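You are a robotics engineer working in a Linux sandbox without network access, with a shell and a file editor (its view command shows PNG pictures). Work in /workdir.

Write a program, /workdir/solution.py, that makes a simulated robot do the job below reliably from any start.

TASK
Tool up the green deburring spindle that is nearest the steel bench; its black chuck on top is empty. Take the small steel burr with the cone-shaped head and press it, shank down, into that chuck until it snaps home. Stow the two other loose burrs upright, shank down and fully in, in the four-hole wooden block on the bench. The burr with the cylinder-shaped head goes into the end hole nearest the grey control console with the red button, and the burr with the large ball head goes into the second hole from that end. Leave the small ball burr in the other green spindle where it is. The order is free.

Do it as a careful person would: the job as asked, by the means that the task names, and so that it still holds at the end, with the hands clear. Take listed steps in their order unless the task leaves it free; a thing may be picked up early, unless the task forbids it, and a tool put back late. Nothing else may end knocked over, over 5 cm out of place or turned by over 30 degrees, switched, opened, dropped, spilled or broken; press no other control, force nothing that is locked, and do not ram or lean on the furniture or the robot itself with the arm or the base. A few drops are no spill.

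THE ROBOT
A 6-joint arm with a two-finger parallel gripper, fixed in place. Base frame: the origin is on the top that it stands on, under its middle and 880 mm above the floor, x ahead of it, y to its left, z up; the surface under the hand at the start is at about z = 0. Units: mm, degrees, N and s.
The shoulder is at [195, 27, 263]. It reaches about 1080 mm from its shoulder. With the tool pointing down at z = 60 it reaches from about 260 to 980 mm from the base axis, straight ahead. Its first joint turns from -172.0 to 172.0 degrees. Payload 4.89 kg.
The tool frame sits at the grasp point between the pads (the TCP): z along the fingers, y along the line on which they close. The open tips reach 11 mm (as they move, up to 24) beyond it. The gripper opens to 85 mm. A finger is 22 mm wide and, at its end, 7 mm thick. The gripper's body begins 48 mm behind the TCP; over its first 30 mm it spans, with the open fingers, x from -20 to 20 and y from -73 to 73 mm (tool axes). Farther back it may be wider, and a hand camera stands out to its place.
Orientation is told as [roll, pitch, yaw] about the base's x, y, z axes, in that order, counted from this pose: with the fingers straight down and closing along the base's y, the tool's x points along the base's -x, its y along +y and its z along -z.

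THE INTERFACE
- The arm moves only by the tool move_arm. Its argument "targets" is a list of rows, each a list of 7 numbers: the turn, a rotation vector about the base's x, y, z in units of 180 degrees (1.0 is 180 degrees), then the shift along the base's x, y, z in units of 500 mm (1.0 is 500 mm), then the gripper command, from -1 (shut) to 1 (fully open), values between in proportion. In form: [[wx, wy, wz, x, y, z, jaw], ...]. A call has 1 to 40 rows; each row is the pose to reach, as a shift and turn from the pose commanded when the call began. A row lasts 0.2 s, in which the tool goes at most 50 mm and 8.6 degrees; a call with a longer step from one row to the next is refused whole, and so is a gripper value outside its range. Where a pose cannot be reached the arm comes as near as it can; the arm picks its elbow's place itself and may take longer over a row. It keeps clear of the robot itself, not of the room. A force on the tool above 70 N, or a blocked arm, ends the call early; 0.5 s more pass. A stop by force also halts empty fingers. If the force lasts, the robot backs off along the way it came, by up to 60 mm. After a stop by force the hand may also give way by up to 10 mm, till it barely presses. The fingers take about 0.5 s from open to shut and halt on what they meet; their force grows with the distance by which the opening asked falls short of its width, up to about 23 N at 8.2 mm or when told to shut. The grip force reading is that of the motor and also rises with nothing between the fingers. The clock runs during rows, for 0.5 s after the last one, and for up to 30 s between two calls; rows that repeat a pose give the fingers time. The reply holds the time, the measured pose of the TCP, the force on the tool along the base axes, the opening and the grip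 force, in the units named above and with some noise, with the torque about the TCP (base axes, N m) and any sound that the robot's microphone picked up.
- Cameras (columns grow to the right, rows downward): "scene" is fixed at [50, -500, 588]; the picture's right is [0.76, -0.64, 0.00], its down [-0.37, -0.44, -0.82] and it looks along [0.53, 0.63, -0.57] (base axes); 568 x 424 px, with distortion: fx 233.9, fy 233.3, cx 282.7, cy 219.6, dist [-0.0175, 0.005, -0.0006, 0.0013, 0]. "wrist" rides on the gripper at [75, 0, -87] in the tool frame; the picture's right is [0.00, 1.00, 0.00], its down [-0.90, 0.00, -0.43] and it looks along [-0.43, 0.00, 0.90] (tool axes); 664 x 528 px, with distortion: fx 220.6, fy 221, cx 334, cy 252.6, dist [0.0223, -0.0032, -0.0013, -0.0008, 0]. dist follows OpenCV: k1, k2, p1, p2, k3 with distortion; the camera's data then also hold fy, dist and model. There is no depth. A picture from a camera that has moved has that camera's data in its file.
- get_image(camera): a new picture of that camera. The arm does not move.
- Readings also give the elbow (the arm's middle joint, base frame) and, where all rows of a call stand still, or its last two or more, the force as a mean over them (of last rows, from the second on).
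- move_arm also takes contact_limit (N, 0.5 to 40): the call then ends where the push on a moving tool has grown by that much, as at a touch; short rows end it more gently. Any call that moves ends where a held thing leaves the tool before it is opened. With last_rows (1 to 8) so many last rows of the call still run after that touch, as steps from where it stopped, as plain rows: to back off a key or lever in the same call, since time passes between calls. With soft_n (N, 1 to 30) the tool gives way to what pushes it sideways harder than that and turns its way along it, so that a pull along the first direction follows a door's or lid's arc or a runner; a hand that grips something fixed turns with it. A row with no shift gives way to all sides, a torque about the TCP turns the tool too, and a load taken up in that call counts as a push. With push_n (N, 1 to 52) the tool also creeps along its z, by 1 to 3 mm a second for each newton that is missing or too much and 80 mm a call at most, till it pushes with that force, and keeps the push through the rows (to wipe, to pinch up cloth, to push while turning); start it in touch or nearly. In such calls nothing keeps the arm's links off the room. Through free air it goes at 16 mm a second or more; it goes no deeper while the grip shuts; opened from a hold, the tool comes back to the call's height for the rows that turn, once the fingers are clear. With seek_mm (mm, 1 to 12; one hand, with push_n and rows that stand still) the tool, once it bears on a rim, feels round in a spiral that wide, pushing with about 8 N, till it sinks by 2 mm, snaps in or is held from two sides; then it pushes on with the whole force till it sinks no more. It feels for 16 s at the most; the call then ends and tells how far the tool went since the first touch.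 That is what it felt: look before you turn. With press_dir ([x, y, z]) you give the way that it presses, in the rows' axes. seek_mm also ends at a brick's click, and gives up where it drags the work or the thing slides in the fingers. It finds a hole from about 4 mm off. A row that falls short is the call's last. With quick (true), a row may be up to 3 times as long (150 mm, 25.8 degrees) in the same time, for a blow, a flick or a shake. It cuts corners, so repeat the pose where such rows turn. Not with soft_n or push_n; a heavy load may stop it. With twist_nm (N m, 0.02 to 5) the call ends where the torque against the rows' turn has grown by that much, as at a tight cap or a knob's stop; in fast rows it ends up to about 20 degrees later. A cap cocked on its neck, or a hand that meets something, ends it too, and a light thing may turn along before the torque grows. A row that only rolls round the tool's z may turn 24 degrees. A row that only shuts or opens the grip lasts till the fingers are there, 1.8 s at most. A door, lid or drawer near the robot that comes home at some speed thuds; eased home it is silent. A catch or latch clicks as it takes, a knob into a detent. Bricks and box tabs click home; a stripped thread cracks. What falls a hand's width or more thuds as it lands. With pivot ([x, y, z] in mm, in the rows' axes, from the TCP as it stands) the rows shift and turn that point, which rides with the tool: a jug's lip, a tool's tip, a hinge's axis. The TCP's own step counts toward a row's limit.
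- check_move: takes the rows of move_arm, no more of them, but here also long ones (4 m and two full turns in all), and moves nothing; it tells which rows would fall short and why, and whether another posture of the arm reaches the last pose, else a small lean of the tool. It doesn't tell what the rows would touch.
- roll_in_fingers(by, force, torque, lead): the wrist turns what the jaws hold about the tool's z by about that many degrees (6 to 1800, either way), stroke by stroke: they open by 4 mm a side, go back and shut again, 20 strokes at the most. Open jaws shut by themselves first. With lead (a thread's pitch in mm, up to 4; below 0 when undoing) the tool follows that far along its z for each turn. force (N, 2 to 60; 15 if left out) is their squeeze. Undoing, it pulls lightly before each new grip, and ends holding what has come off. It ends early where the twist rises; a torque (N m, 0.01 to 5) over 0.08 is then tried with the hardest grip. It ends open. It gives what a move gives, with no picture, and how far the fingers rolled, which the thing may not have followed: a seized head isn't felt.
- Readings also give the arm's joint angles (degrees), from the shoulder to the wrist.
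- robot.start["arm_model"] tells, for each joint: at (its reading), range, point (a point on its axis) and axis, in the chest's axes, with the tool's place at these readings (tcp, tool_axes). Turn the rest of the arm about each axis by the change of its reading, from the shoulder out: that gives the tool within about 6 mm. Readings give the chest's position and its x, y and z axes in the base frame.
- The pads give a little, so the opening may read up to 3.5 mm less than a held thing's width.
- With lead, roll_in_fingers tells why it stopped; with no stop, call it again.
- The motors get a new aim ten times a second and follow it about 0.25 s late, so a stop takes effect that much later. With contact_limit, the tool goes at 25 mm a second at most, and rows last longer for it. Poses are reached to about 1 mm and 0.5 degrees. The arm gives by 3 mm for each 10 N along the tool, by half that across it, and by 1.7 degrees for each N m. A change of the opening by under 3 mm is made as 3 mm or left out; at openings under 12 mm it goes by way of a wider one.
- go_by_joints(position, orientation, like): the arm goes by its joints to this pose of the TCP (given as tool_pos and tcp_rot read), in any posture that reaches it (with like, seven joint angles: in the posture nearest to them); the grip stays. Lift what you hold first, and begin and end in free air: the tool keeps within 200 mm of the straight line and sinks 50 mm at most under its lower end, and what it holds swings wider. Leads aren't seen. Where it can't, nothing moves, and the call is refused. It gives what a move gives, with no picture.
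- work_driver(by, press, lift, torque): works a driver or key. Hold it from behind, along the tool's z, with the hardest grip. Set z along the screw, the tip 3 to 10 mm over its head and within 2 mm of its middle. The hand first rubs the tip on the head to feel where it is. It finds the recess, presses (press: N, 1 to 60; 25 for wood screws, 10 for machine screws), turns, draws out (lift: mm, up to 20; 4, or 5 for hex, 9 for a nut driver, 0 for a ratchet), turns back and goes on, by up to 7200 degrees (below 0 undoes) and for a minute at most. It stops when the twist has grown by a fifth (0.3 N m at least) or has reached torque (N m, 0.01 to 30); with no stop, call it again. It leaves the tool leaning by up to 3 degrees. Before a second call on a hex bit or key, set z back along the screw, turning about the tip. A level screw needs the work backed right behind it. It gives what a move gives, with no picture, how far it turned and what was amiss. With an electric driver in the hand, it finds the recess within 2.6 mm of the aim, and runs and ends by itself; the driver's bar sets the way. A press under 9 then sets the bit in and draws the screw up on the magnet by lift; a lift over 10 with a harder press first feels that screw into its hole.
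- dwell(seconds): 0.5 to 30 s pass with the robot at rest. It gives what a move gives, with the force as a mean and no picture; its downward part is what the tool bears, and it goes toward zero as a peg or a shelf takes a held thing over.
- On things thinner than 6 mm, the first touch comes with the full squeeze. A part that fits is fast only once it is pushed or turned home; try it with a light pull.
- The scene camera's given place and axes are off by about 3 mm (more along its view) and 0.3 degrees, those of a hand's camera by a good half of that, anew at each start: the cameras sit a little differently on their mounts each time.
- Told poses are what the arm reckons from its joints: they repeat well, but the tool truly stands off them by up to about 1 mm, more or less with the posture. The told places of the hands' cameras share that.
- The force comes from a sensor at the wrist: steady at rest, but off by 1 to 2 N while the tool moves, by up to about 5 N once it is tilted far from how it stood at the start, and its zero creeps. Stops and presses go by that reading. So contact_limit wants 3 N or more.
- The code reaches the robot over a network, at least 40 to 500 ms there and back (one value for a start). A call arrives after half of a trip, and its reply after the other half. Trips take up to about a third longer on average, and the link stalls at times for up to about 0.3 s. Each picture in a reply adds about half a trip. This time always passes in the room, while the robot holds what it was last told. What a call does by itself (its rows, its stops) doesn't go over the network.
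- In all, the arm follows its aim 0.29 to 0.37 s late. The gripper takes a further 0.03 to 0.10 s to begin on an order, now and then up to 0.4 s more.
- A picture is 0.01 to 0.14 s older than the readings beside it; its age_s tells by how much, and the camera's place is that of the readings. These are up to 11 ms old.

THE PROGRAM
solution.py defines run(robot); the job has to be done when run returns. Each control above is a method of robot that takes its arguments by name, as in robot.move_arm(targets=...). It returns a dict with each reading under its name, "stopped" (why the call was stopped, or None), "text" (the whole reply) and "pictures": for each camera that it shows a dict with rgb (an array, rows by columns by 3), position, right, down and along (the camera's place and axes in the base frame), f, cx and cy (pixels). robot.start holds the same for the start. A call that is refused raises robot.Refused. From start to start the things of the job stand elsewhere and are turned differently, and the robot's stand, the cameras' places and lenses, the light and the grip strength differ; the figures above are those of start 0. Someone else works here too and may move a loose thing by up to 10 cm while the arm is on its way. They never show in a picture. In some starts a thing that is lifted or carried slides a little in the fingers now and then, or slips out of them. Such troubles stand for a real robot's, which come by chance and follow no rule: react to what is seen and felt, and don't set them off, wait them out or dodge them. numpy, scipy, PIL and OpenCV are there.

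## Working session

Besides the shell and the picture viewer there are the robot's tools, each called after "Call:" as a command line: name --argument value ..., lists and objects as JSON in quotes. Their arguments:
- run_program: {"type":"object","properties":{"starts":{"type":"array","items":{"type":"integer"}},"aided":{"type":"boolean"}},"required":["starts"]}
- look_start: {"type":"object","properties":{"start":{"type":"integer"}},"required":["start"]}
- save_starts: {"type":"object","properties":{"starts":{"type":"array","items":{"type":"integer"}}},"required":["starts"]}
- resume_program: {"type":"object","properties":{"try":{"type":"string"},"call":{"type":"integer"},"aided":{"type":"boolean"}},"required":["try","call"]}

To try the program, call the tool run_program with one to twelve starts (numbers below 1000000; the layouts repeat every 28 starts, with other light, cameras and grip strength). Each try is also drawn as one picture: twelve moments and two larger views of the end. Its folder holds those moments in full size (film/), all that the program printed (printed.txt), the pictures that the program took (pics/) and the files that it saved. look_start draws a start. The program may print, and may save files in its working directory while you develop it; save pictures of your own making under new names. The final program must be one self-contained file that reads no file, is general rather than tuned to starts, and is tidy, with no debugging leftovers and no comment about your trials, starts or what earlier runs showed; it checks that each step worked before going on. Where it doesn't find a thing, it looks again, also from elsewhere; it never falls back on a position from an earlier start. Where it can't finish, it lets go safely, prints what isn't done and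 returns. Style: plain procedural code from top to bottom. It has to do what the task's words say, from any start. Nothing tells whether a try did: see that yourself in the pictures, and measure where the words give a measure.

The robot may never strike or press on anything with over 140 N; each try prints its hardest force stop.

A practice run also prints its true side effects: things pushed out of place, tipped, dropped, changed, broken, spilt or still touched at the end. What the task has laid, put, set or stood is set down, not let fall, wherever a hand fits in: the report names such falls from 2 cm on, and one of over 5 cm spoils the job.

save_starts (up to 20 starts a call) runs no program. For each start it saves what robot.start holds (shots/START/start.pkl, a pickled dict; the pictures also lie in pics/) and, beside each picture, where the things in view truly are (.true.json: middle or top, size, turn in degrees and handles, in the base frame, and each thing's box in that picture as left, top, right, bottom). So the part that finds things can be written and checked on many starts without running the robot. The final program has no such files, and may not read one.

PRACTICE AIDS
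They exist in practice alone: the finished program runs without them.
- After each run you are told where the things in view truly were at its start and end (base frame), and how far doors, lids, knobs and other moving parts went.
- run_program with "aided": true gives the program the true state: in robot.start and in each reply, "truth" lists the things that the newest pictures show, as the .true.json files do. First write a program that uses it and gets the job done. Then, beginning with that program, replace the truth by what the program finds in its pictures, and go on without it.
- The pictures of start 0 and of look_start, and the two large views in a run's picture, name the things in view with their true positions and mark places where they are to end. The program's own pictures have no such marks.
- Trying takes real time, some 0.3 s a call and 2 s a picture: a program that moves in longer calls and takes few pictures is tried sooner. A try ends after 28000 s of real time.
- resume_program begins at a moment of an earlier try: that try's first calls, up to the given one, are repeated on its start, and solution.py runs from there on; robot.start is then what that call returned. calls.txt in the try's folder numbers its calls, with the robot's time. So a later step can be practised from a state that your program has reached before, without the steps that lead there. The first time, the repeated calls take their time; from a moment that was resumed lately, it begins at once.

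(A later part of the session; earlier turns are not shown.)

```bash
cd /workdir && cat src/d_room.py src/e_move.py
```

```text
# ---------------------------------------------------------------- the arm and the room

def measure_arm(model, chest):
    """The arm's link lengths from its model."""
    points, across = np.array(model["point"], float), np.array(model["axis"][1], float)
    links = np.diff(np.vstack([points, model["tcp"]]), axis=0)
    flat = np.linalg.norm(links - np.outer(links @ across, across), axis=1)
    wrist = np.array(model["tool_axes"][2], float)
    return Record(root=points[0] + chest, upper=flat[2], fore=flat[3],
                  shoulder_out=(points[1] - points[0]) @ across,
                  fore_out=(points[4] - points[0]) @ across,
                  wrist_out=(points[5] - points[0]) @ across,
                  wrist=norm(links[5] - (links[5] @ wrist) * wrist),
                  tool=(links[5] + links[6]) @ wrist)


def wrist_frame(arm, pos, along):
    """The wrist's middle, the axis of the arm's bending joints and that of the fifth joint."""
    middle = pos - arm.tool * along
    out = middle - arm.root
    swing = np.degrees(np.arcsin(min(arm.wrist_out / max(norm(out[:2]), 1.0), 1.0)))
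    across = heading(bearing(out) - swing + 90)
    return middle, across, unit(np.cross(across, along))


def wrist_roll(arm, pos, rot):
    """The angle of the last joint in this pose."""
    fifth = wrist_frame(arm, pos, rot[:, 2])[2]
    return float(np.degrees(np.arctan2(np.cross(fifth, rot[:, 0]) @ rot[:, 2], fifth @ rot[:, 0])))


def arm_balls(arm, pos, rot):
    """Balls (middles, radii) that cover the wrist and the arm, and the room left in the joints."""
    along = rot[:, 2]
    middle, across, fifth = wrist_frame(arm, pos, along)
    second = middle + arm.wrist * fifth
    first = second - (arm.wrist_out - arm.fore_out) * across
    hub = arm.root + arm.fore_out * across
    span = min(norm(first - hub), arm.upper + arm.fore - 1)
    way = unit(first - hub)
    run = (span ** 2 + arm.upper ** 2 - arm.fore ** 2) / (2 * span)
    elbow = hub + run * way + np.sqrt(max(arm.upper ** 2 - run ** 2, 0)) * np.cross(way, across)
    out = (arm.shoulder_out - arm.fore_out) * across
    links = [(pos - 135 * along, middle - 15 * along, 40, 7), (middle, second + 15 * fifth, 42, 6),
             (second, first - 15 * across, 42, 7), (first, elbow, 46, 12),
             (elbow + out, hub + out, 62, 12)]
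    middles = np.vstack([np.linspace(a, b, count) for a, b, _, count in links])
    radii = np.concatenate([np.full(count, radius) for _, _, radius, count in links])
    room = min(norm((middle - arm.root)[:2]) - 190, span - 156,
               (arm.upper + arm.fore - 40 - norm(first - hub)) / 2,
               66 - abs(angle_between(across, along) - 90), 170 - abs(wrist_roll(arm, pos, rot)) + 6)
    return middles, radii, room, (hub + out, elbow + out)


def hand_boxes(width):
    """The hand as boxes in the tool frame; the first four are the fingers' ends."""
    half, reach = width / 2, finger_reach(width)
    right = [((-11, half, reach - 38), (11, half + 7, reach)),
             ((-11, half + 7, reach - 38), (11, half + 14, reach - 3)),
             ((-17, half, reach - 70), (17, half + 23, reach - 36))]
    for share in np.linspace(0, 1, 5):
        y = half + 25 + share * (40 - 0.38 * width)
        z = reach - 46 - share * 38
        right.append(((-17, 0, z - 16), (17, y, z)))
    boxes = []
    for low, high in right:
        boxes += [(low, high), ((low[0], -high[1], low[2]), (high[0], -low[1], high[2]))]
    boxes += [((-20, -52, -100), (20, 52, -48)), ((-36, -22, -135), (36, 22, -97)),
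              ((-58, -22, -126), (-36, 22, -77)), ((60, -17, -120), (101, 17, -82)),
              ((36, -9, -131), (75, 9, -103))]
    return np.array(boxes, float)


def hand_shape(job, width):
    """The hand's boxes, points on their edges, and which of those lie on the fingers' ends."""
    width = round(width)
    if width not in job.hands:
        boxes, points, ends = hand_boxes(width), [], []
        for index, (low, high) in enumerate(boxes):
            counts = np.ceil((high - low) / 12).astype(int) + 1
            grid = np.indices(counts).reshape(3, -1).T
            grid = grid[((grid == 0) | (grid == counts - 1)).sum(1) >= 2]
            points.append(low + grid / (counts - 1) * (high - low))
            ends.append(np.full(len(grid), index < 4))
        job.hands[width] = boxes, np.vstack(points), np.concatenate(ends)
    return job.hands[width]


def to_cell(job, points):
    return (points - job.origin) @ job.frame


def from_cell(job, points):
    return job.origin + np.asarray(points, float) @ job.frame.T


def hole_mouth(job, index):
    return from_cell(job, [0, HOLE_Y[index], BLOCK_TOP])


def burr_balls(burr):
    """Balls (middles, radii) that cover a burr."""
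    along = np.arange(3, LENGTH[burr.kind] - 3, 3.0)
    radii = np.where(along > 31, HEAD_RADIUS[burr.kind] + 0.5, 3.0)
    return burr.tip + along[:, None] * burr.axis, radii


def column_gap(job, points):
    return segment_distance(points, job.arm.root * [1, 1, 0], job.arm.root) - 85


def furniture_gap(job, points):
    """How far each point is from the furniture and the robot's foot, less the berth they get."""
    local = to_cell(job, points)
    gap = box_distance(points, (-260, -200, -10), (150, 200, 32)) - 3
    for low, high, berth in job.furniture.values():
        gap = np.minimum(gap, box_distance(local, low, high) - berth)
    return gap


def clearance(job, pos, rot, width, ignore=None, carried=None):
    """The least room to spare around the hand, the arm and a carried burr in this pose."""
    boxes, points, ends = hand_shape(job, width)
    points = pos + points @ rot.T
    middles, radii, room, upper_arm = arm_balls(job.arm, pos, rot)
    gaps = [room, furniture_gap(job, points).min(), points[~ends, 2].min() - 3,
            (furniture_gap(job, middles[:7]) - radii[:7]).min() - 2,
            (furniture_gap(job, middles[7:]) - radii[7:]).min() - 10,
            column_gap(job, points).min() - 15, (column_gap(job, middles[:32]) - radii[:32]).min() - 26,
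            (middles[:, 2] - radii).min() - 20,
            segment_distance(points[::5], *upper_arm).min() - 80,
            (segment_distance(middles[:13], *upper_arm) - radii[:13]).min() - 70]
    others = [burr_balls(burr) for kind, burr in job.burrs.items() if kind != ignore]
    for spots, sizes in others:
        local = (spots - pos) @ rot
        gaps.append((box_distance(local[:, None], boxes[:, 0], boxes[:, 1]).min(1) - sizes).min() - 1.5)
        gaps.append((np.linalg.norm(middles - spots[-1], axis=1) - radii).min() - 15)
    if carried is not None:
        spots, sizes = burr_balls(carried)
        spots = pos + spots @ rot.T
        gaps += [(furniture_gap(job, spots) - sizes).min() - 3, (spots[:, 2] - sizes).min() - 3]
        gaps += [np.linalg.norm(spots[:, None] - other, axis=2).min() - 16 for other, _ in others]
    return float(min(gaps))


def between(job, start, end, share):
    """A pose on the way between two; the last joint turns evenly, so it stays in its range."""
    pos = start[0] + share * (end[0] - start[0])
    swing = Rotation.from_matrix(turn_between(start[1][:, 2], end[1][:, 2])).as_rotvec(degrees=True)
    along = turn(share * swing) @ start[1][:, 2]
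    rolls = [wrist_roll(job.arm, *pose) for pose in (start, end)]
    x = turn(along * (rolls[0] + share * (rolls[1] - rolls[0]))) @ wrist_frame(job.arm, pos, along)[2]
    return pos, np.column_stack([x, np.cross(along, x), along])


def way_length(job, start, end, stride, twist):
    """How many even steps, of this stride and twist at the most, lead from one pose to the other."""
    poses = [start] + [between(job, start, end, share) for share in np.arange(1, 9) / 8]
    twists = Rotation.from_matrix([b[1] @ a[1].T for a, b in zip(poses, poses[1:])]).magnitude()
    return max(norm(end[0] - start[0]) / stride, 8 * np.degrees(twists.max()) / twist)


def pose_distance(a, b):
    return norm(a[0] - b[0]) + 200 * Rotation.from_matrix(a[1] @ b[1].T).magnitude()


def via_poses(job, ends):
    """Poses by which a route between these ends may lead."""
    poses = []
    for pos, rot in ends:
        upright = turn_between(rot[:, 2], -UP) @ rot
        outward = pos + 70 * unit((pos - job.arm.root) * [1, 1, 0])
        poses += [(pos + 40 * UP, rot), (pos - 60 * rot[:, 2], rot), (pos + 90 * UP, upright),
                  (outward + 60 * UP, rot), (np.r_[pos[:2], max(pos[2], 370)], upright)]
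        for place in ((-40, 30, 110), (-100, -20, 110), (30, 60, 130), (-30, 30, 340), (60, 110, 370)):
            poses += [(from_cell(job, place), upright), (from_cell(job, place), rot)]
    return poses


def plan_route(job, goal):
    """A short route to the goal that keeps clear of everything, the more so far from its ends."""
    start = job.pos, job.rot
    ends = [(pose, clearance(job, *pose, job.width, carried=job.held)) for pose in (start, goal)]
    stops = [start, goal, *via_poses(job, (start, goal))]

    def is_clear(pose):
        wanted = min(margin, *(room - slack + 0.06 * pose_distance(pose, end) for end, room in ends))
        return clearance(job, *pose, job.width, carried=job.held) >= wanted

    def is_open(a, b):
        shares = np.linspace(1, 0, int(way_length(job, a, b, 10, 5)) + 1, endpoint=False)
        return all(is_clear(between(job, a, b, share)) for share in [*shares[::5], *shares])
    for margin, slack in ((10, 1), (4, 2.5), (0, 4)):
        unseen = {index for index, pose in enumerate(stops) if is_clear(pose)}
        frontier = [(0.0, 0.0, [0])]
        while frontier:
            _, cost, route = heappop(frontier)
            here = stops[route[-1]]
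            if route[-1] not in unseen or len(route) > 1 and not is_open(stops[route[-2]], here):
                continue
            if route[-1] == 1:
                return [stops[index] for index in route[1:]]
            unseen.remove(route[-1])
            for index in unseen:
                further = cost + 40 + pose_distance(here, stops[index])
                heappush(frontier, (further + pose_distance(stops[index], goal), further, route + [index]))
    raise Stuck("no clear way for the arm")


# ---------------------------------------------------------------- moving and looking

def take_readings(job, reply):
    job.pos = np.array(reply["tool_pos"], float)
    job.rot = Rotation.from_euler("xyz", reply["tcp_rot"], degrees=True).as_matrix() @ FINGERS_DOWN
    job.width = float(reply["gripper_width"])
    job.force = np.array(reply["wrist_force"], float)
    job.snapped = job.snapped or "snap" in reply["text"]
    job.stopped = reply["stopped"]


def rows_for(job, poses):
    """Rows of move_arm for these poses, counted from the pose last commanded."""
    return [[*(Rotation.from_matrix(rot @ job.aim[1].T).as_rotvec() / np.pi).tolist(),
             *((pos - job.aim[0]) / 500).tolist(), job.opening / 42.5 - 1] for pos, rot in poses]


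def send(job, poses, **options):
    """Run through poses, one to a row. Tells whether the arm was stopped on the way."""
    while poses:
        count = 1
        while (count < min(len(poses), 40)
               and Rotation.from_matrix(poses[count][1] @ job.aim[1].T).magnitude() < 2.8):
            count += 1
        take_readings(job, job.robot.move_arm(targets=rows_for(job, poses[:count]), **options))
        job.aim = (job.pos, job.rot) if job.stopped else poses[count - 1]
        if job.held and (job.width < 2.5 or "left" in (job.stopped or "")):
            kind, job.last_seen, job.held = job.held.kind, held_tip(job) * [1, 1, 0], None
            raise Lost(f"the {kind} burr slipped out of the fingers")
        if job.stopped:
            return True
        poses = poses[count:]
    return False


def glide(job, route, stride=30.0):
    """Go through the route's poses in free air, starting and ending each leg gently."""
    poses, start = [], job.aim
    for end in route:
        length = way_length(job, start, end, stride, 5)
        if length > 0.003:
            count = int(np.ceil(1.4 * length)) + (length > 0.2)
            steps = np.linspace(0, 1, count + 1)[1:]
            poses += [between(job, start, end, share)
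                      for share in steps - 0.35 * np.sin(2 * np.pi * steps) / (2 * np.pi)]
            start = end
    if send(job, poses + [route[-1]]):
        raise Stuck(f"the arm was stopped: {job.stopped}")
    short = norm(job.pos - job.aim[0])
    if short > 1.2:
        job.aim = job.pos, job.rot
    if short > 8:
        raise Stuck("the arm did not reach its goal")


def travel(job, pos, rot):
    """Go to a pose by a clear route."""
    glide(job, plan_route(job, (pos, rot)), 22.0 if job.held else 32.0)


def land(job, pos, rot, point, within=0.4):
    """Bring a point of the tool to its place; the joints stick, so each try starts from aside."""
    goal = pos + rot @ point
    for attempt in range(4):
        aside = [(pos + 3 * heading(100 * attempt) + 2 * UP, rot)] * bool(attempt)
        glide(job, aside + [(pos, rot)], 10.0)
        miss = goal - job.pos - job.rot @ point
        if norm(miss[:2]) < within:
            return
        pos = job.aim[0] + 0.5 * miss


def feel(job, shift, limit=3.0, stride=1.5):
    """Shift the tool until it touches something. Tells whether it did."""
    (pos, rot), way = job.aim, unit(shift)
    shares = np.linspace(0, 1, int(np.ceil(norm(shift) / stride)) + 1)[1:]
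    touched = send(job, [(pos + shift * share, rot) for share in shares], contact_limit=limit)
    if touched:
        job.aim = pos + ((job.pos - pos) @ way) * way, rot
    return touched


def nudge(job, shift):
    """A small shift, after which the force is read at rest."""
    send(job, [(job.aim[0] + shift, job.aim[1])] * 3)


def force_at_rest(job):
    nudge(job, 0)
    return job.force


def settle(job, upward):
    """Step down until the upward force on the tool has reached this reading."""
    for _ in range(14):
        if job.force[2] < upward:
            nudge(job, -0.4 * UP)


def set_jaws(job, opening):
    if opening != job.opening:
        job.opening = float(opening)
        send(job, [job.aim] * 4)


def look(job):
    """A wrist picture from where the arm stands."""
    view = make_view(job.robot.get_image(camera="wrist")["pictures"]["wrist"],
                     job.pos, job.rot, job.width)
    mount_camera(view, job.mount)
    return view


def go_and_look(job, pos, rot):
    """A picture from this pose, between the fully opened fingers."""
    travel(job, pos, rot)
    set_jaws(job, 85)
    return look(job)


def look_from(job, place, yaw):
    """A picture with the camera at this place, or a little higher, and near this yaw."""
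    for rise in (0, 30, 70, 120, 200):
        for swing in (0, 15, -15, 30, -30, 50, -50, 75, -75, 110, -110):
            rot = attitude(yaw + swing)
            pos = place + rise * UP - rot @ CAMERA_IN_TOOL
            if clearance(job, pos, rot, 85) > 10:
                return [go_and_look(job, pos, rot)]
    return []
```

```bash
cd /workdir && cat src/f_find.py src/g_burr.py
```

```text
# ---------------------------------------------------------------- finding the fixed things

def colour_mask(view, low, high, vivid, bright):
    """Pixels of this range of hues, once the picture's greys have been made neutral."""
    if not hasattr(view, "hsv"):
        rgb = cv2.GaussianBlur(view.rgb.astype(np.float32), (0, 0), 0.6)
        greys = (view.grey > np.percentile(view.grey, 60)) & (np.ptp(rgb, axis=2) < 0.25 * view.grey)
        white = np.median(rgb[greys], axis=0) if greys.any() else np.full(3, 160, np.float32)
        view.hsv = cv2.cvtColor(rgb / white, cv2.COLOR_RGB2HSV)
    hue, saturation, value = np.moveaxis(view.hsv, 2, 0)
    return ((hue - low) % 360 < high - low) & (saturation > vivid) & (value > bright) & (view.free > 0)


def block_guesses(view):
    """Wooden patches of about the block's size, as (middle, bearing), the likeliest first."""
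    wood = cv2.morphologyEx(colour_mask(view, 18, 44, 0.3, 0.4).astype(np.uint8),
                            cv2.MORPH_CLOSE, np.ones((3, 3), np.uint8))
    guesses = []
    for pixels in blobs(wood, 60):
        spots = on_level(view, pixels, BLOCK_TOP - 4)[:, :2]
        middle, sizes, slant = cv2.minAreaRect(spots.astype(np.float32))
        if 220 < norm(middle) < 620 and 85 < max(sizes) < 210 and 25 < min(sizes) < 100:
            misfit = abs(max(sizes) - 153) + abs(min(sizes) - 48)
            guesses.append((misfit, np.array([*middle, 0.0]), slant + 90 * (sizes[1] > sizes[0])))
    return [guess[1:] for guess in sorted(guesses, key=lambda guess: guess[0])]


def hole_merit(view, middles, rim=5.6):
    """How much each place looks like a dark hole of about 7 mm in a lighter, level face."""
    ring = np.array([heading(degrees) for degrees in range(0, 360, 30)])
    inside = sample(view.grey, project(view, middles[:, None] + 1.4 * ring[::2])).mean(1)
    pixels = project(view, middles[:, None] + rim * ring)
    around = np.sort(sample(view.grey, pixels), axis=1)[:, 1]
    return (around - inside) / (around + inside + 10) * in_sight(view, pixels).all(1)


def level_grid(reach, step):
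    marks = np.arange(-reach, reach + step / 2, step)
    return np.array([[x, y, 0.0] for x in marks for y in marks])


def find_hole(view, guess, reach, radius):
    """The middle of the open hole within reach of the guess, on the guess's level, or None."""
    middles = guess + level_grid(reach, 0.5)
    merit = hole_merit(view, middles)
    if merit.max() < 0.15:
        return None
    middle, grown = middles[merit.argmax()], 0.0
    ring = np.array([heading(degrees) for degrees in range(0, 360, 12)])
    for search in (2, 1.2, 1):
        points = middle + (radius + grown) * ring
        pixels = project(view, points)
        along = project(view, points + 0.1 * np.cross(UP, ring)) - pixels
        normals = unit(along[:, ::-1] * [1, -1])
        normals *= np.sign((normals * (pixels - pixels.mean(0))).sum(1))[:, None]
        gap, worth = find_edges(view, pixels, normals, search)
        slope = np.array([((project(view, points + 0.1 * way) - pixels) * normals).sum(1) / 0.1
                          for way in (*np.eye(3)[:2], ring)]).T
        change = np.linalg.solve((slope.T * worth) @ slope + 0.1 * np.eye(3), (slope.T * worth) @ gap)
        middle, grown = middle + [*change[:2], 0], grown + change[2]
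    if worth.mean() < 0.8 or np.sqrt(np.mean((gap - slope @ change) ** 2)) > 0.4 or abs(grown) > 0.9:
        return None
    return middle


def set_cell(job, origin, along):
    job.origin = np.array([origin[0], origin[1], 0.0])
    job.frame = turn([0, 0, along - 90])


def high_look(job, place, yaw):
    """A picture from above all the furniture, with the hand over this place."""
    out = (place - job.arm.root) * [1, 1, 0]
    pos = job.arm.root * [1, 1, 0] + unit(out) * max(norm(out), 270) + 400 * UP
    yaw = bearing(out) - 20 + np.clip(wrap(yaw - bearing(out) + 20), -150, 150)
    glide(job, [(pos, attitude(yaw))], 40.0)
    return look(job)


def find_block(job, views):
    """Find the block from above; views are added to as the search goes on."""
    tried = []
    for sweep in range(9):
        for middle, along in [guess for view in views[::-1] for guess in block_guesses(view)]:
            if any(norm(middle - other) < 40 for other in tried):
                continue
            tried.append(middle)
            views.append(high_look(job, middle + 40 * unit(middle), bearing(middle)))
            for seen, along in block_guesses(views[-1]):
                if norm(seen - middle) < 120:
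                    return seen, along
        # Look around from where the hand is, then from farther to the robot's right.
        out = job.pos - job.arm.root
        place = job.pos if sweep % 3 < 2 else job.arm.root + 400 * heading(max(bearing(out) - 35, -80))
        views.append(high_look(job, place, bearing(out) - 20 + (110, -110, 0)[sweep % 3]))
        views.append(make_view(job.robot.get_image(camera="scene")["pictures"]["scene"]))
    raise Stuck("the wooden block was not found")


def red_buttons(view, middle):
    """Red buttons on a yellow collar, as places on the console's level, near the block."""
    collar = cv2.dilate(colour_mask(view, 42, 66, 0.45, 0.5).astype(np.uint8), np.ones((7, 7), np.uint8))
    places = [on_level(view, pixels.mean(0), 255.0)[0]
              for pixels in blobs(colour_mask(view, -20, 12, 0.35, 0.5), 20)
              if collar[pixels[:, 1], pixels[:, 0]].sum() > 4]
    return [place for place in places if 300 < norm((place - middle)[:2]) < 600]


def green_spindles(view):
    """Places of olive green bodies with black bellows on top."""
    places = []
    for pixels in blobs(colour_mask(view, 72, 120, 0.2, 0.15), 40):
        place = on_level(view, pixels.mean(0), 62.0)[0]
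        area = len(pixels) / pixels_per_mm(view, place) ** 2
        top = project(view, place * [1, 1, 0] + level_grid(15, 15) + 135 * UP)
        dark = np.median(sample(view.hsv[..., 2], top))
        if 700 < area < 14000 and dark < 0.4 and in_sight(view, top).all():
            places.append(place * [1, 1, 0])
    return places


def survey_cell(job, views):
    """Find the block, the console's end of it and the spindle that is nearest the bench."""
    middle, along = find_block(job, views)
    for shift in (None, 130, -130, 260, -260):
        if shift is not None:
            across = along + 90 * np.sign(heading(along + 90) @ middle)
            views.append(high_look(job, middle + shift * heading(along) + 30 * heading(across), across))
        buttons = [place for view in views for place in red_buttons(view, middle)
                   if abs((place - middle) @ heading(along + 90)) < 130]
        spindles = [place for view in views for place in green_spindles(view)
                    if norm(place - middle) < 480]
        if buttons and len(spindles) > 1:
            break
    if not buttons:
        raise Stuck("the console with the red button was not found")
    button = np.median(buttons, axis=0)
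    set_cell(job, middle, along + 180 * ((button - middle) @ heading(along) > 0))
    job.furniture = {"block": ((-21, -76, 0), (21, 76, BLOCK_TOP + 1), 1.0),
                     "console": ((-36, -530, 0), (96, -104, 222), 5.0),
                     "switches": ((-68, -400, 88), (-36, -126, 132), 8.0),
                     "lamps": ((-50, -400, 155), (-36, -126, 185), 6.0),
                     "keys": ((-62, -490, 28), (-36, -440, 190), 8.0),
                     "button": ((-5, -480, 220), (65, -390, 270), 15.0),
                     "spindle frame": ((100, 70, 0), (900, 480, 25), 10.0),
                     "fence": ((60, 450, 0), (1500, 1500, 2000), 20.0)}
    job.spindle = np.median(spindles, axis=0) if spindles else None
    if spindles:
        mark_spindle(job, job.spindle, 25.0)
    mark_tray(job, views)


def mark_spindle(job, place, doubt):
    x, y, _ = to_cell(job, place)
    job.furniture["spindle"] = ((x - 75, y - 48, 0), (x + 48, y + 48, 160), doubt + 5)
    job.furniture["nose"] = ((x - 17, y - 17, 0), (x + 17, y + 17, CHUCK_TOP - 17), doubt + 2)
    job.furniture["chuck"] = ((x - 9, y - 9, 0), (x + 9, y + 9, CHUCK_TOP), doubt)


def mark_tray(job, views):
    """Keep clear of the green tray, as far as its rim is seen to reach."""
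    corners = []
    for view in views:
        for pixels in blobs(colour_mask(view, 120, 165, 0.2, 0.3), 2500)[:1]:
            spots = to_cell(job, on_level(view, pixels, 40.0))
            eye = to_cell(job, view.origin)
            corners.append((np.percentile(spots[:, :2], 99.7, axis=0), eye[:2]))
    if corners:
        near = np.max([np.where(corner > eye, corner, corner - 0.1 * (eye - corner))
                       for corner, eye in corners], axis=0)
        job.furniture["tray"] = ((near[0] - 270, near[1] - 410, 0), (*near, 42), 4.0)


def locate_holes(job):
    """Fix the block by its holes, seen from several sides, and with it the camera's mounting."""
    yaw = bearing(job.frame[:, 0])
    views = look_from(job, from_cell(job, [-50, 25, 200]), yaw)
    places = np.array([[0, y, BLOCK_TOP] for y in HOLE_Y])
    shifts, best = level_grid(14, 1.0), (0.0,)
    for swing in np.arange(-7, 7.5, 0.7) if views else ():
        holes = from_cell(job, places @ turn([0, 0, swing]).T)
        merit = np.sort([hole_merit(views[0], hole + shifts) for hole in holes], axis=0)[1:].mean(0)
        best = max(best, (merit.max(), swing, merit.argmax()))
    if best[0] < 0.1:
        raise Stuck("the block's holes were not found")
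    set_cell(job, job.origin + shifts[best[2]], yaw + 90 + best[1])
    for place, swing in (((60, 15, 170), 180), ((0, 85, 170), -90), ((-15, 10, 170), 0),
                         ((-80, 10, 170), 0)):
        views += look_from(job, from_cell(job, place), yaw + swing)
    sightings = [(view, index, project(view, hole)) for view in views for index in range(4)
                 for hole in [find_hole(view, hole_mouth(job, index), 4, HOLE_RADIUS)]
                 if hole is not None]
    if len(sightings) < 6:
        raise Stuck("the block's holes were not seen well enough")
    origin, along = job.origin, bearing(job.frame[:, 1])

    def misfit(numbers):
        set_cell(job, origin[:2] + numbers[6:8], along + numbers[8])
        for view in views:
            mount_camera(view, numbers[:6])
        misses = [project(view, hole_mouth(job, index)) - pixel for view, index, pixel in sightings]
        return np.r_[np.ravel(misses) / 0.25, numbers[:3] / 1.5, numbers[3:6] / 0.15]
    numbers = least_squares(misfit, np.zeros(9), loss="soft_l1", f_scale=2.0).x
    misfit(numbers)
    job.mount = numbers[:6]
    return views


def locate_chuck(job):
    """Find the open bore of the spindle's chuck; gives its mouth."""
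    if job.spindle is None:
        raise Stuck("the green spindle was not found")
    yaw = chuck_yaw(job)
    guess, views = job.spindle + CHUCK_TOP * UP, []
    for places in (((-60, 30, 170), (-30, -35, 170)), ((-90, -20, 200), (-10, 20, 190))):
        for place in places:
            views += look_from(job, guess + turn([0, 0, yaw]) @ place, yaw)
        middles = guess + level_grid(50, 1.0)
        merit = np.sort([hole_merit(view, middles) for view in views], axis=0)[-2]
        if merit.max() > 0.15:
            mouth = middles[merit.argmax()]
            mark_spindle(job, mouth, 2.0)
            found = [find_hole(view, mouth, 2, BORE_RADIUS)
                     for place in ((-45, 0, 130), (-15, 0, 130))
                     for view in look_from(job, mouth + turn([0, 0, yaw]) @ place, yaw)]
            found = [hole for hole in found if hole is not None]
            if found:
                return np.mean(found, axis=0)
    raise Stuck("the open bore of the chuck was not found")


def chuck_yaw(job):
    """The yaw at the chuck: the camera looks past it at the bare bench."""
    return bearing(job.origin - job.spindle) - 30 * np.sign(to_cell(job, job.spindle)[1])


# ---------------------------------------------------------------- finding the burrs

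def head_of(burr):
    return burr.tip + GRIP_AT[burr.kind] * burr.axis


def is_lying(burr):
    return burr.axis[2] < 0.5


def hole_of(job, burr):
    """The number of the block's hole that the burr stands in, or None."""
    for index in range(4):
        if not is_lying(burr) and norm((burr.tip - hole_mouth(job, index))[:2]) < 5:
            return index
    return None


def on_bench(kind, head, axis):
    """A burr that rests on the bench, with its head over this place."""
    tip = head - GRIP_AT[kind] * axis
    return Record(kind=kind, tip=np.r_[tip[:2], 3.0 * (axis[2] < 0.5)], axis=axis, floor=None)


def in_hole(kind, mouth, depth):
    return Record(kind=kind, tip=mouth - depth * UP, axis=UP, floor=mouth[2] + 1.5)


def open_sight(job, eye, point):
    """Whether no furniture stands between the eye and the point."""
    line = np.linspace(point + 25 * unit(eye - point), eye, 25)
    return furniture_gap(job, line).min() > -12


def good_views(job, views, point, count):
    """The views that show this point largest."""
    showing = [view for view in views if in_sight(view, project(view, point[None]))[0]
               and open_sight(job, view.origin, point)]
    return sorted(showing, key=lambda view: norm(view.origin - point))[:count]


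def refit(views, burr, reaches=(3, 2, 1.5, 1, 1)):
    """Fit a resting burr anew, as free as its way of resting leaves it."""
    if is_lying(burr):
        frame, spread = turn([0, 0, bearing(burr.axis)]), (3, 3, 0.6, 10, 0.5)
    elif burr.floor is None:
        frame, spread = np.eye(3), (3, 3, 0.6, 0.3, 0.3)
    else:
        frame, spread = np.eye(3), (1.2, 1.2, 0.6, 1.5, 1.5)
    return fit_burr(views, burr.kind, free_pose(burr.kind, burr.tip, burr.axis, frame), spread,
                    floor=burr.floor, reaches=reaches)


def dark_spots(job, view, level):
    """Places on this level over the bench that look like a burr's dark head."""
    x, y = np.meshgrid(np.arange(-450, 112, 1.5), np.arange(-520, 450, 1.5))
    grid = from_cell(job, np.stack([x, y, np.full_like(x, level)], -1))
    pixels = project(view, grid)
    grey = cv2.GaussianBlur(sample(view.grey, pixels), (0, 0), 0.8)
    ground = cv2.morphologyEx(grey, cv2.MORPH_CLOSE, cv2.getStructuringElement(cv2.MORPH_ELLIPSE, (19, 19)))
    dark = cv2.GaussianBlur((ground - grey) / (ground + 15) * in_sight(view, pixels), (0, 0), 2.2)
    spots = grid[(dark > 0.2) & (dark >= cv2.dilate(dark, np.ones((7, 7), np.uint8)))]
    return spots[furniture_gap(job, spots) > -6]


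def likeness(view, heads, axes):
    """How much darker than their flanks and ends burrs with these heads and axes would be."""
    along = np.array([-33, -27, -21, -15, -10, -2, 2.0])[:, None]
    flank = np.array([6.5, 6.5, 6.5, 6.5, 7, 9, 9])[:, None]
    spine = heads[:, None] + along * axes[:, None]
    side = unit(np.cross(axes, view.origin - heads))[:, None]
    pixels = project(view, np.stack([spine, spine + flank * side, spine - flank * side]))
    inside, left, right = sample(view.grey, pixels)
    outside = np.minimum(left, right)
    contrast = np.tanh(4 * (outside - inside) / (outside + inside + 20)) * in_sight(view, pixels[0])
    ends = sample(view.grey, project(view, heads[:, None] + np.array([[-52], [22]]) * axes[:, None]))
    lit = np.clip((ends - inside[:, [0, -1]]) / (outside - inside + 1)[:, [0, -1]].clip(1), 0, 1)
    return contrast.mean(1) * (0.4 + 0.3 * lit.sum(1))


def bench_guesses(job, views):
    """Guesses (likeness, head, axis) at burrs that stand or lie on the bench, the best first."""
    lying = unit([heading(degrees) + 0.065 * UP for degrees in range(0, 360, 6)])
    for view in views:
        if not hasattr(view, "guesses"):
            view.guesses = []
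            for level, axes in ((39.0, UP[None]), (5.5, lying)):
                for head in dark_spots(job, view, level):
                    merit = likeness(view, np.tile(head, (len(axes), 1)), axes)
                    if merit.max() > 0.3 and open_sight(job, view.origin, head):
                        view.guesses.append((head, axes[merit.argmax()]))
    rated = []
    for head, axis in [guess for view in views for guess in view.guesses]:
        merits = sorted(likeness(view, head[None], axis[None])[0]
                        for view in good_views(job, views, head, 4))[-3:]
        rated.append((sum(merits) / max(len(merits), min(len(views), 2)), head, axis))
    distinct = []
    for merit, head, axis in sorted(rated, key=lambda guess: -guess[0]):
        if merit > 0.25 and not any(norm(head - other) < 6 and axis @ way > 0.9
                                    for _, other, way in distinct):
            distinct.append((merit, head, axis))
    return distinct


def name_burr(views, guesses):
    """Fit guesses of each kind at one burr; the best fit notes its lead over the other kinds."""
    fits = sorted((refit(views, guess) for guess in guesses), key=lambda fit: -fit.support)
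    best = fits[0]
    best.lead = best.support - max(fit.support for fit in fits if fit.kind != best.kind)
    best.scale = sorted([pixels_per_mm(view, head_of(best)) for view, support
                         in zip(views, best.supports) if support > 0.5] + [0, 0])[-2]
    return best


def name_on_bench(views, head, axis):
    slides = (-4, 0, 4) if axis[2] < 0.5 else (0,)
    return name_burr(views, [on_bench(kind, head + slide * axis, axis)
                             for kind in SHAPES for slide in slides])


def sightings(job, views):
    """What may be burrs in the block or on the bench, the best fit first."""
    fits = []
    for index in range(4):
        mouth = hole_mouth(job, index)
        showing = good_views(job, views, mouth + 15 * UP, 4)
        if showing and all(find_hole(view, mouth, 1.5, HOLE_RADIUS) is None for view in showing):
            fits.append(name_burr(showing, [in_hole(kind, mouth, HOLE_DEPTH) for kind in SHAPES]))
    for _, head, axis in bench_guesses(job, views)[:8]:
        fits.append(name_on_bench(good_views(job, views, head, 4), head, axis))
    distinct = []
    for fit in sorted(fits, key=lambda fit: -fit.support):
        if fit.support > 0.4 and all(
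                np.linalg.norm(burr_balls(fit)[0][:, None] - burr_balls(other)[0], axis=2).min() > 4.5
                for other in distinct):
            distinct.append(fit)
    return distinct


def is_sure(fit):
    return fit.support > 0.68 and fit.lead > 0.05 and fit.scale > 0.7


def look_at(job, point, count=2):
    """Close pictures of a point, each from another side."""
    views, eyes = [], []
    now = bearing(-job.rot[:, 0])
    for apart in (25, 12):
        for back, height in ((110, 170), (160, 180), (210, 200), (150, 260), (120, 330)):
            for swing in sorted(range(-180, 180, 20), key=abs):
                eye = np.r_[point[:2], height + max(point[2] - 45, 0)] - back * heading(now + swing)
                rot = attitude(now + swing)
                pos = eye - rot @ CAMERA_IN_TOOL
                if (len(views) < count and open_sight(job, eye, point)
                        and all(angle_between(eye - point, other - point) > apart for other in eyes)
                        and clearance(job, pos, rot, 85) > 8):
                    views.append(go_and_look(job, pos, rot))
                    eyes.append(eye)
    return views


def find_burrs(job, kinds, views, spots=()):
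    """Find these burrs; where the views leave doubt, look closer and then from other places."""
    for kind in kinds:
        job.burrs.pop(kind, None)
    stations, spots, visited = list(STATIONS), list(spots), []
    while True:
        doubts = []
        for fit in sightings(job, views[-8:]):
            near = [kind for kind, known in job.burrs.items()
                    if norm(head_of(fit) - head_of(known)) < 9]
            if is_sure(fit) and all(
                    kind in kinds and (kind not in job.burrs or fit.lead > job.burrs[kind].lead)
                    for kind in near + [fit.kind]):
                for kind in near:
                    del job.burrs[kind]
                job.burrs[fit.kind] = fit
            elif not near:
                doubts.append(fit)
        spots = [head_of(fit) for fit in doubts if fit.support > (0.66 if stations else 0.5)] + spots
        spots = [spot for spot in spots if all(norm(spot - place) > 12 for place in visited)]
        if all(kind in job.burrs for kind in kinds):
            return
        if spots and len(visited) < 10:
            visited.append(spots[0])
            views = views + look_at(job, spots[0], 3)
        elif stations:
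            *place, yaw = stations.pop(0)
            views = views + look_from(job, from_cell(job, place), bearing(job.frame[:, 0]) + yaw)
        else:
            return
```

```bash
cd /workdir && cat src/h_pick.py src/i_place.py src/j_main.py
```

```text
# ---------------------------------------------------------------- taking a burr

def in_tool(burr, pos, rot):
    return Record(kind=burr.kind, tip=(burr.tip - pos) @ rot, axis=burr.axis @ rot)


def held_tip(job):
    return job.pos + job.rot @ job.held.tip


def grip_place(burr, rot):
    """Where the TCP goes so that the pads take the burr by its head."""
    head, reach = head_of(burr), finger_reach(11)
    if not is_lying(burr):
        return head - rot @ [0, 0, reach - 9]
    # The lower corner of the pads stays just over the bench, with the head just inside it.
    inset = (HEAD_RADIUS[burr.kind] - 0.8) / (abs(rot[2, 0]) + abs(rot[2, 2]))
    return head - rot @ [np.sign(-rot[2, 0]) * (11 - inset), 0, reach - inset]


def upright_attitudes(held, rot):
    """Attitudes of the hand, all the way round, in which the held burr stands upright."""
    upright = turn_between(rot @ held.axis, UP) @ rot
    return [turn([0, 0, swing]) @ upright for swing in range(0, 360, 8)]


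def room_at_hole(job, held, rot, hole):
    """The clearance of the hand as it sets the burr into a hole and lets go of it."""
    pos = hole.mouth - hole.depth * UP - rot @ held.tip
    return min(clearance(job, pos, rot, OPEN, ignore=held.kind),
               clearance(job, pos + (hole.depth + 12) * UP, rot, 11, ignore=held.kind) - 1)


def plan_grip(job, burr, hole, avoid=()):
    """The best grip (yaw, lean, opening) for a burr that is to go into a hole, or None."""
    now = bearing(-job.rot[:, 0])
    if is_lying(burr):
        yaw = bearing(-burr.axis)
        # With the hand leaning over the head, a quarter turn stands the burr upright.
        choices = [(yaw, lean, 0.1 * abs(lean - 40)) for lean in (40, 45, 35, 30, 25)]
        if hole is None:
            choices = [(yaw + swing, lean, 0.04 * abs(lean) + 0.005 * abs(wrap(yaw + swing - now)))
                       for swing in (0, 180) for lean in (0, -15, 15, -30, 30, -45, -58)]
    else:
        choices = [(now + swing, lean, 0.15 * abs(lean) + 0.008 * abs(swing) + 2 * (lean > 0))
                   for lean in (0, -12, -24, 15, -36, -48, -60) for swing in range(-180, 180, 10)]
    best, rooms = Record(merit=-np.inf), {}
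    for (yaw, lean, cost), (opening, narrow) in product(choices, ((OPEN, 0), (17, 3))):
        cost += narrow + 4 * sum(abs(wrap(yaw - other.yaw)) < 30 and lean == other.lean
                                 for other in avoid)
        if 10 - cost <= best.merit:
            continue
        rot = attitude(yaw, lean)
        pos = grip_place(burr, rot)
        room = min(clearance(job, pos - back * rot[:, 2], rot, opening, ignore=burr.kind)
                   + 3 * is_lying(burr) * (back == 0) for back in (0, 20, 45))
        if room > 0 and lean not in rooms:
            held = in_tool(burr, pos, rot)
            rooms[lean] = 4 if hole is None else max(room_at_hole(job, held, other, hole)
                                                     for other in upright_attitudes(held, rot))
        if room > 0 and rooms[lean] > 0.5:
            merit = min(room, 10) + min(rooms[lean] - 4, 0) - cost
            if merit > best.merit:
                best = Record(yaw=yaw, lean=lean, opening=opening, merit=merit)
    return best if np.isfinite(best.merit) else None


def grip_attitude(grip, burr):
    """The grip's attitude, lined up with the burr if that is lying."""
    skew = (bearing(burr.axis) - grip.yaw + 90) % 180 - 90 if is_lying(burr) else 0
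    return attitude(grip.yaw + skew, grip.lean)


def better_lie(job, burr, grip, hole):
    """A place on the bench, and a heading, in which a lying burr can be taken for its hole."""
    lies = []
    for x, y, swing in product((-70, -100, -130), (-30, 15, 60), range(-160, 181, 20)):
        lie = on_bench(burr.kind, from_cell(job, [x, y, 5]), turn([0, 0, swing]) @ burr.axis)
        rots = attitude(grip.yaw + swing, grip.lean), attitude(bearing(-lie.axis), 40)
        room = min(clearance(job, grip_place(lie, rot), rot, OPEN, ignore=burr.kind) for rot in rots)
        if room > 3 and furniture_gap(job, lie.tip) > 20:
            lies.append((min(room, 14) - 0.02 * (abs(swing) + norm(lie.tip - burr.tip)), lie))
    for _, lie in sorted(lies, key=lambda lie: -lie[0])[:5]:
        if plan_grip(job, lie, hole):
            return lie
    return None


def grasp(job, kind, grip):
    """Close in on a burr, looking again on the way, and grip it. Tells whether it did."""
    burr = job.burrs[kind]
    set_jaws(job, 45)
    views = []
    for back in (70, 42, 22):
        rot = grip_attitude(grip, burr)
        pos = grip_place(burr, rot) - back * rot[:, 2]
        if not views and clearance(job, pos, rot, job.width) < 3:
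            if back == 70:
                continue
            set_jaws(job, grip.opening)
        if views:
            if back == 22:
                set_jaws(job, grip.opening)
            glide(job, [(pos, rot)], 15.0)
        else:
            travel(job, pos, rot)
        views.append(look(job))
        fit = refit(views[-1:], burr)
        if fit.support < 0.5 or norm(head_of(fit) - head_of(burr)) > 5:
            return False
        burr = job.burrs[kind] = refit(views, fit, (1.5, 1, 1))
    rivals = [refit(views, Record(kind=other, tip=burr.tip + slide * burr.axis, axis=burr.axis,
                                  floor=burr.floor))
              for other in SHAPES if other != kind for slide in ((-3, 0, 3) if is_lying(burr) else (0,))]
    if max(rival.support for rival in rivals) > burr.support + 0.04:
        return False
    rot = grip_attitude(grip, burr)
    pos = grip_place(burr, rot)
    if is_lying(burr):
        glide(job, [(pos + 3 * UP, rot)], 10.0)
        feel(job, -6 * UP, stride=1.0)
        floor = job.pos[2]
        for _ in range(3):
            if job.pos[2] < floor + 0.4:
                send(job, [(job.aim[0] + 0.8 * UP, rot)] * 2)
    else:
        land(job, pos, rot, rot.T @ (head_of(burr) - pos), 0.6)
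    set_jaws(job, 0)
    if not 6.5 < job.width < 13.5:
        let_go(job)
        return False
    job.held = in_tool(burr, job.pos, job.rot)
    job.held.tip[1] = job.held.axis[1] = 0.0
    del job.burrs[kind]
    return True


def lift(job):
    """Raise the burr just gripped out of its hole or off the bench."""
    if norm(to_cell(job, held_tip(job))[0]) < 5 and (job.rot @ job.held.axis)[2] > 0.5:
        rise = (HOLE_DEPTH + 10) * UP
    elif clearance(job, job.pos + 20 * UP, job.rot, job.width) > 0:
        rise = 20 * UP
    else:
        rise = 6 * UP - 15 * job.rot[:, 2]
    glide(job, [(job.aim[0] + rise, job.aim[1])], 6.0)


def lay_down(job, lie):
    """Lay the held burr on the bench, along the given one."""
    rot = turn([0, 0, bearing(lie.axis) - bearing(job.rot @ job.held.axis)]) @ job.rot
    travel(job, lie.tip + 10 * UP - rot @ job.held.tip, rot)
    feel(job, -14 * UP, stride=1.0)
    job.burrs[lie.kind] = lie
    let_go(job)


def let_go(job):
    """Open the fingers and draw them back from what they held."""
    job.held = None
    set_jaws(job, OPEN)
    glide(job, [(job.aim[0] - 25 * job.aim[1][:, 2], job.aim[1])], 10.0)


# ---------------------------------------------------------------- setting a burr into a hole

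def gauge(job, searches, floor=None):
    """See how the burr sits in the fingers. Gives the picture, or None if it is not clear.

    Each search lists the slides along the burr, the sways between the pads and the swivels on
    them that are tried; the next search is only made if the fit is poor.
    """
    view, held = look(job), job.held
    axis, across = job.rot @ held.axis, job.rot[:, 1]
    frame = np.column_stack([unit(np.cross(across, axis)), across, axis])
    moved = free_pose(held.kind, held_tip(job), axis, frame)
    fits = []
    for slides, sways, swivels in searches:
        for slide, sway, swivel in product(slides, sways, swivels):
            start = np.array([0, 0, slide, sway, swivel])
            fit = fit_burr([view], held.kind, free_pose(held.kind, *moved(start), frame),
                           (0.7, 0.4, 0.2, 1.5, 4), floor=floor)
            change = (start + fit.numbers) / (0.7, 0.4, 1.5, 5, 7)
            fits.append((fit.support - 0.2 * np.tanh(norm(change) ** 2 / 25), fit))
        merit, best = max(fits, key=lambda fit: fit[0])
        if merit > 0.65:
            break
    if best.support < 0.45:
        return None
    job.held = in_tool(best, job.pos, job.rot)
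    return view


def hover(job, hole, rot, searches):
    """Hold the burr upright next to the hole, where one picture shows both. Gives the mouth."""
    for _ in range(4):
        rot = turn_between(rot @ job.held.axis, UP) @ rot
        sight = rot @ (job.held.tip - CAMERA_IN_TOOL)
        beyond = max(hole.berth - 14 * norm(sight[:2]) / abs(sight[2]), 0) * unit(sight * [1, 1, 0])
        places = [hole.mouth + 14 * UP + share * beyond - rot @ job.held.tip for share in (1, 0.4, 0)]
        travel(job, max(places, key=lambda pos: min(clearance(job, pos, rot, 11, carried=job.held), 3)),
               rot)
        view = gauge(job, searches)
        if view is None:
            return None
        if angle_between(job.rot @ job.held.axis, UP) < 1.2:
            break
    seen = find_hole(view, hole.mouth, 2, hole.radius)
    return hole.mouth if seen is None else seen


def depth_in(job, mouth):
    return mouth[2] - held_tip(job)[2]


def touch_rim(job, hole):
    """Touch the rim with the tip, which tells how far from the camera the tip is."""
    rot, sight = job.aim[1], job.held.tip - CAMERA_IN_TOOL
    spot = hole.mouth + hole.rim * unit(rot[:, 1] * [1, 1, 0])
    glide(job, [(spot + 10 * UP - rot @ job.held.tip, rot)], 10.0)
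    if not feel(job, -21 * UP, 2.5, 1.0):
        return False
    job.held.tip = job.held.tip + sight * depth_in(job, spot) / (rot @ sight)[2]
    glide(job, [(job.aim[0] + 10 * UP, rot)], 10.0)
    return True


def lower_straight(job, mouth):
    rot = job.aim[1]
    land(job, mouth + 3 * UP - rot @ job.held.tip, rot, job.held.tip)
    feel(job, -7.5 * UP, 2.5, 0.7)


def tilt_in(job, mouth, side):
    """Dip the edge of the tilted tip into the mouth, slide it to the far wall and stand it up."""
    rot = job.aim[1]

    def pose(tip, tilt):
        tilted = turn(tilt * np.cross(UP, side)) @ rot
        return tip - tilted @ job.held.tip, tilted
    if clearance(job, *pose(mouth - 2 * UP, TILT), job.width) < 1:
        return
    glide(job, [(job.aim[0] + 4 * UP, rot)], 10.0)
    land(job, *pose(mouth - 1.8 * side + 2 * UP, TILT), job.held.tip, 0.35)
    zero = force_at_rest(job)[2]
    settle(job, zero + 0.9)
    for _ in range(12):
        if (held_tip(job) - mouth) @ side > 0.8:
            break
        # The tip only slides while it barely presses.
        push = job.force[2] - zero
        nudge(job, 0.45 * side + (0.25 if push > 1.5 else -0.1 if push < 0.3 else 0) * UP)
    settle(job, zero + 2.2)
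    tip = job.aim[0] + job.aim[1] @ job.held.tip
    back = (mouth + 0.4 * side - tip) * [1, 1, 0]
    poses = [pose(tip + min(2 * share, 1) * back - share * (0.6 + 1.5 * share) * UP, TILT * (1 - share))
             for share in np.linspace(0, 1, 12)]
    send(job, poses + poses[-1:] * 3)


def sink(job, hole, mouth):
    """Lower a shank that has entered to the bottom; where it jams, it is set upright anew."""
    for attempt in range(5):
        before = depth_in(job, mouth)
        feel(job, -(hole.depth + 3 - before) * UP, 3.0 if before < 2 else 5.0, 1.0)
        depth = depth_in(job, mouth)
        if not 0.7 < depth < hole.depth - 1.5 or (attempt > 1 and depth < 2):
            return
        if gauge(job, SMALL_SLIPS[:1], mouth[2] + 1) is not None:
            rot = turn_between(job.rot @ job.held.axis, UP) @ job.rot
            goal = mouth - (depth_in(job, mouth) + 0.4) * UP - rot @ job.held.tip, rot
            if pose_distance(goal, job.aim) < 45:
                send(job, [between(job, job.aim, goal, share) for share in (*np.arange(1, 7) / 6, 1)],
                     contact_limit=10)


def stands_in(job, hole, mouth):
    """Whether a picture shows the held burr's shank in the hole."""
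    burr = refit([look(job)], in_hole(job.held.kind, mouth, depth_in(job, mouth)))
    return burr.support > 0.45 and norm((burr.tip + hole.depth * burr.axis - mouth)[:2]) < 2.5


def insert(job, hole):
    """Bring the held burr's shank into the hole, as far as it goes under a light push."""
    tried = []
    for attempt in range(10):
        choices = []
        for rot in upright_attitudes(job.held, job.rot):
            yaw = bearing(rot[:, 1]) - 90
            merit = min(room_at_hole(job, job.held, rot, hole), 8)
            if merit > 0:
                merit -= 0.03 * abs(wrap(yaw - hole.yaw))
                choices.append((merit - sum(abs(wrap(yaw - other)) < 20 for other in tried), yaw, rot))
        if not choices:
            break
        _, yaw, rot = max(choices, key=lambda choice: choice[0])
        tried.append(yaw)
        hover(job, hole, rot, LARGE_SLIPS)
        mouth = hover(job, hole, job.aim[1], SMALL_SLIPS) if touch_rim(job, hole) else None
        if mouth is not None:
            lower_straight(job, mouth)
            if abs(depth_in(job, mouth)) < 2:
                # Tilting swivels the burr a little, so the sides take turns.
                tilt_in(job, mouth, heading(yaw + 180 * attempt + 180))
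            sink(job, hole, mouth)
            if depth_in(job, mouth) > 8 and stands_in(job, hole, mouth):
                return in_hole(job.held.kind, mouth, min(depth_in(job, mouth), hole.depth))
        glide(job, [(job.aim[0] + (depth_in(job, hole.mouth) + 14) * UP, job.aim[1])], 8.0)
    raise Stuck(f"the {job.held.kind} burr did not go into its hole")


def press(job, kind, hole, most):
    """Push a burr down with the end of one finger, until it snaps or the push is the most."""
    top = job.burrs[kind].tip + LENGTH[kind] * UP
    point = np.array([0, 3.5, finger_reach(0)])
    rot = max((attitude(hole.yaw + swing) for swing in (0, 30, -30, 60, -60, 90, -90, 180)),
              key=lambda rot: min(clearance(job, top - rot @ point, rot, 0, ignore=kind), 8))
    travel(job, top + 16 * UP - rot @ point, rot)
    set_jaws(job, 0)
    land(job, top + 6 * UP - rot @ point, rot, point, 0.6)
    zero = force_at_rest(job)[2]
    feel(job, -(hole.depth + 6) * UP, 3.0, 1.0)
    for _ in range(25):
        if job.force[2] - zero > most or job.snapped and kind == "cone":
            break
        nudge(job, -UP)
    glide(job, [(np.r_[job.aim[0][:2], top[2] + point[2] + 25], rot)], 10.0)


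# ---------------------------------------------------------------- the job

def block_hole(job, index):
    return Record(mouth=hole_mouth(job, index), depth=HOLE_DEPTH, radius=HOLE_RADIUS, rim=9,
                  berth=27, yaw=bearing(job.frame[:, 0]))


def goal_hole(job, kind):
    return job.chuck if kind == "cone" else block_hole(job, GOAL_HOLE[kind])


def stands_at(burr, hole):
    return not is_lying(burr) and norm((burr.tip - hole.mouth)[:2]) < 5


def is_free(job, hole):
    return hole is not None and not any(stands_at(burr, hole) for burr in job.burrs.values())


def spare_holes(job):
    return [hole for index in (3, 2) for hole in [block_hole(job, index)] if is_free(job, hole)]


def plan_move(job, kind):
    """How to take a burr and where to: its own hole, a spare one, or a better lie on the bench."""
    burr, goal, tried = job.burrs[kind], goal_hole(job, kind), job.tried[kind]
    holes = [goal] * (is_free(job, goal) and not (kind == "cone" and is_lying(burr)))
    holes += spare_holes(job) * (hole_of(job, burr) not in (2, 3))
    for hole in holes:
        grip = plan_grip(job, burr, hole, tried)
        if grip:
            return Record(kind=kind, grip=grip, hole=hole, lie=None)
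    grip = is_lying(burr) and holes and plan_grip(job, burr, None, tried)
    lie = grip and better_lie(job, burr, grip, holes[0])
    return Record(kind=kind, grip=grip, hole=None, lie=lie) if lie else None


def move_next(job, kinds):
    """Move the first of these burrs for which there is room."""
    move = next(filter(None, (plan_move(job, kind) for kind in kinds)), None)
    if move is None:
        raise Stuck(f"no grip with room for the {' or the '.join(kinds)} burr")
    job.tried[move.kind].append(move.grip)
    if not grasp(job, move.kind, move.grip):
        job.last_seen = head_of(job.burrs.pop(move.kind))
        return
    job.tried[move.kind].clear()
    lift(job)
    if move.lie:
        lay_down(job, move.lie)
    else:
        set_into(job, move.hole)


def set_into(job, hole):
    burr = insert(job, hole)
    job.burrs[burr.kind] = burr
    let_go(job)


def put_aside(job):
    """Free the hand: the held burr goes into a spare hole or else onto the open bench."""
    for hole in spare_holes(job)[:1]:
        try:
            return set_into(job, hole)
        except Stuck:
            if not job.held:
                raise
    places = [from_cell(job, [x, y, 12]) for x in (-70, -110, 60) for y in (60, 110, 10)]
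    poses = [(place - rot @ job.held.tip, rot) for place in places
             for rot in upright_attitudes(job.held, job.rot)[::3]]
    travel(job, *max(poses, key=lambda pose: min(clearance(job, *pose, OPEN), 12)))
    feel(job, -20 * UP, stride=1.0)
    job.last_seen = held_tip(job)
    let_go(job)


def holds_fast(job):
    """Try the burr in the chuck with a light pull."""
    burr = job.burrs["cone"]
    grip = plan_grip(job, burr, None)
    if grip is None or not grasp(job, "cone", grip):
        return False
    start, zero = job.aim[0], force_at_rest(job)[2]
    for _ in range(6):
        if zero - job.force[2] < 3:
            nudge(job, 0.6 * UP)
    fast = zero - job.force[2] >= 3
    nudge(job, start - job.aim[0])
    job.burrs["cone"] = burr
    let_go(job)
    return fast


def inspect(job, kind):
    """See that this very burr stands in its hole. Gives how far it stands out too high, or None."""
    hole = goal_hole(job, kind)
    views = look_at(job, hole.mouth + 15 * UP)
    fit = name_burr(views, [in_hole(other, hole.mouth, hole.depth - high)
                            for other in SHAPES for high in (0, 4, 8)])
    if fit.support < 0.45 or fit.kind != kind and fit.lead > 0.04:
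        job.last_seen = head_of(job.burrs.pop(kind))
        return None
    if fit.kind != kind:
        fit = refit(views, job.burrs[kind])
    job.burrs[kind] = fit
    return fit.tip[2] - (hole.mouth[2] - hole.depth)


def drive_home(job, kind):
    """Finish a burr that stands in its own hole. Tells whether it is home."""
    hole = goal_hole(job, kind)
    if kind == "cone":
        for most in (32, 45):
            press(job, kind, hole, most)
            if job.snapped or holds_fast(job):
                return inspect(job, kind) is not None
        return False
    high = inspect(job, kind)
    if high is not None and high > 1.5:
        press(job, kind, hole, 8)
        high = inspect(job, kind)
    return high is not None and high < 2


def next_step(job):
    """Do the next thing that is needed: put a burr aside, find, move or finish one."""
    if job.held:
        return put_aside(job)
    todo = [kind for kind in SHAPES if kind not in job.done and goal_hole(job, kind)]
    for kind in todo:
        if kind in job.burrs and stands_at(job.burrs[kind], goal_hole(job, kind)):
            if drive_home(job, kind):
                job.done.add(kind)
            return None
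    missing = [kind for kind in todo if kind not in job.burrs]
    if missing:
        find_burrs(job, missing, [], [job.last_seen])
    known = [kind for kind in todo if kind in job.burrs]
    if not known:
        raise Stuck(f"the {' and the '.join(missing)} burr could not be found")
    return move_next(job, known)


def start_job(robot):
    job = Record(robot=robot, hands={}, furniture={}, burrs={}, held=None, spindle=None, chuck=None,
                 mount=np.zeros(6), opening=85.0, snapped=False, done=set(),
                 tried={kind: [] for kind in SHAPES})
    job.arm = measure_arm(robot.start["arm_model"], np.array(robot.start["chest position"], float))
    take_readings(job, robot.start)
    job.aim = job.pos, job.rot
    return job


def look_around(job):
    """Find the block, the burrs and the chuck."""
    pictures = job.robot.start["pictures"]
    survey_cell(job, [make_view(pictures["scene"]),
                      make_view(pictures["wrist"], job.pos, job.rot, job.width)])
    views = locate_holes(job)
    job.last_seen = job.origin
    find_burrs(job, list(SHAPES), views)
    try:
        job.chuck = Record(mouth=locate_chuck(job), depth=CHUCK_DEPTH, radius=BORE_RADIUS, rim=3,
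                           berth=17, yaw=chuck_yaw(job))
    except Stuck as trouble:
        print(trouble)


def work(job):
    """Take steps until all is done or the troubles have been too many."""
    troubles = 0
    for _ in range(30):
        if len(job.done) == len(SHAPES) - (job.chuck is None) or troubles > 4:
            return
        try:
            next_step(job)
        except Lost as trouble:
            print(trouble)
        except Stuck as trouble:
            print(trouble)
            troubles += 1


def withdraw(job):
    """Leave the empty hand open and well above the bench."""
    if job.held:
        put_aside(job)
    look_from(job, from_cell(job, [-110, 50, 330]), bearing(job.frame[:, 0]))


def run(robot):
    job = start_job(robot)
    try:
        look_around(job)
        work(job)
        withdraw(job)
    except (Stuck, robot.Refused) as trouble:
        print(trouble)
    for kind in SHAPES:
        if kind not in job.done:
            print(f"Not done: the {kind} burr is not home.")
```

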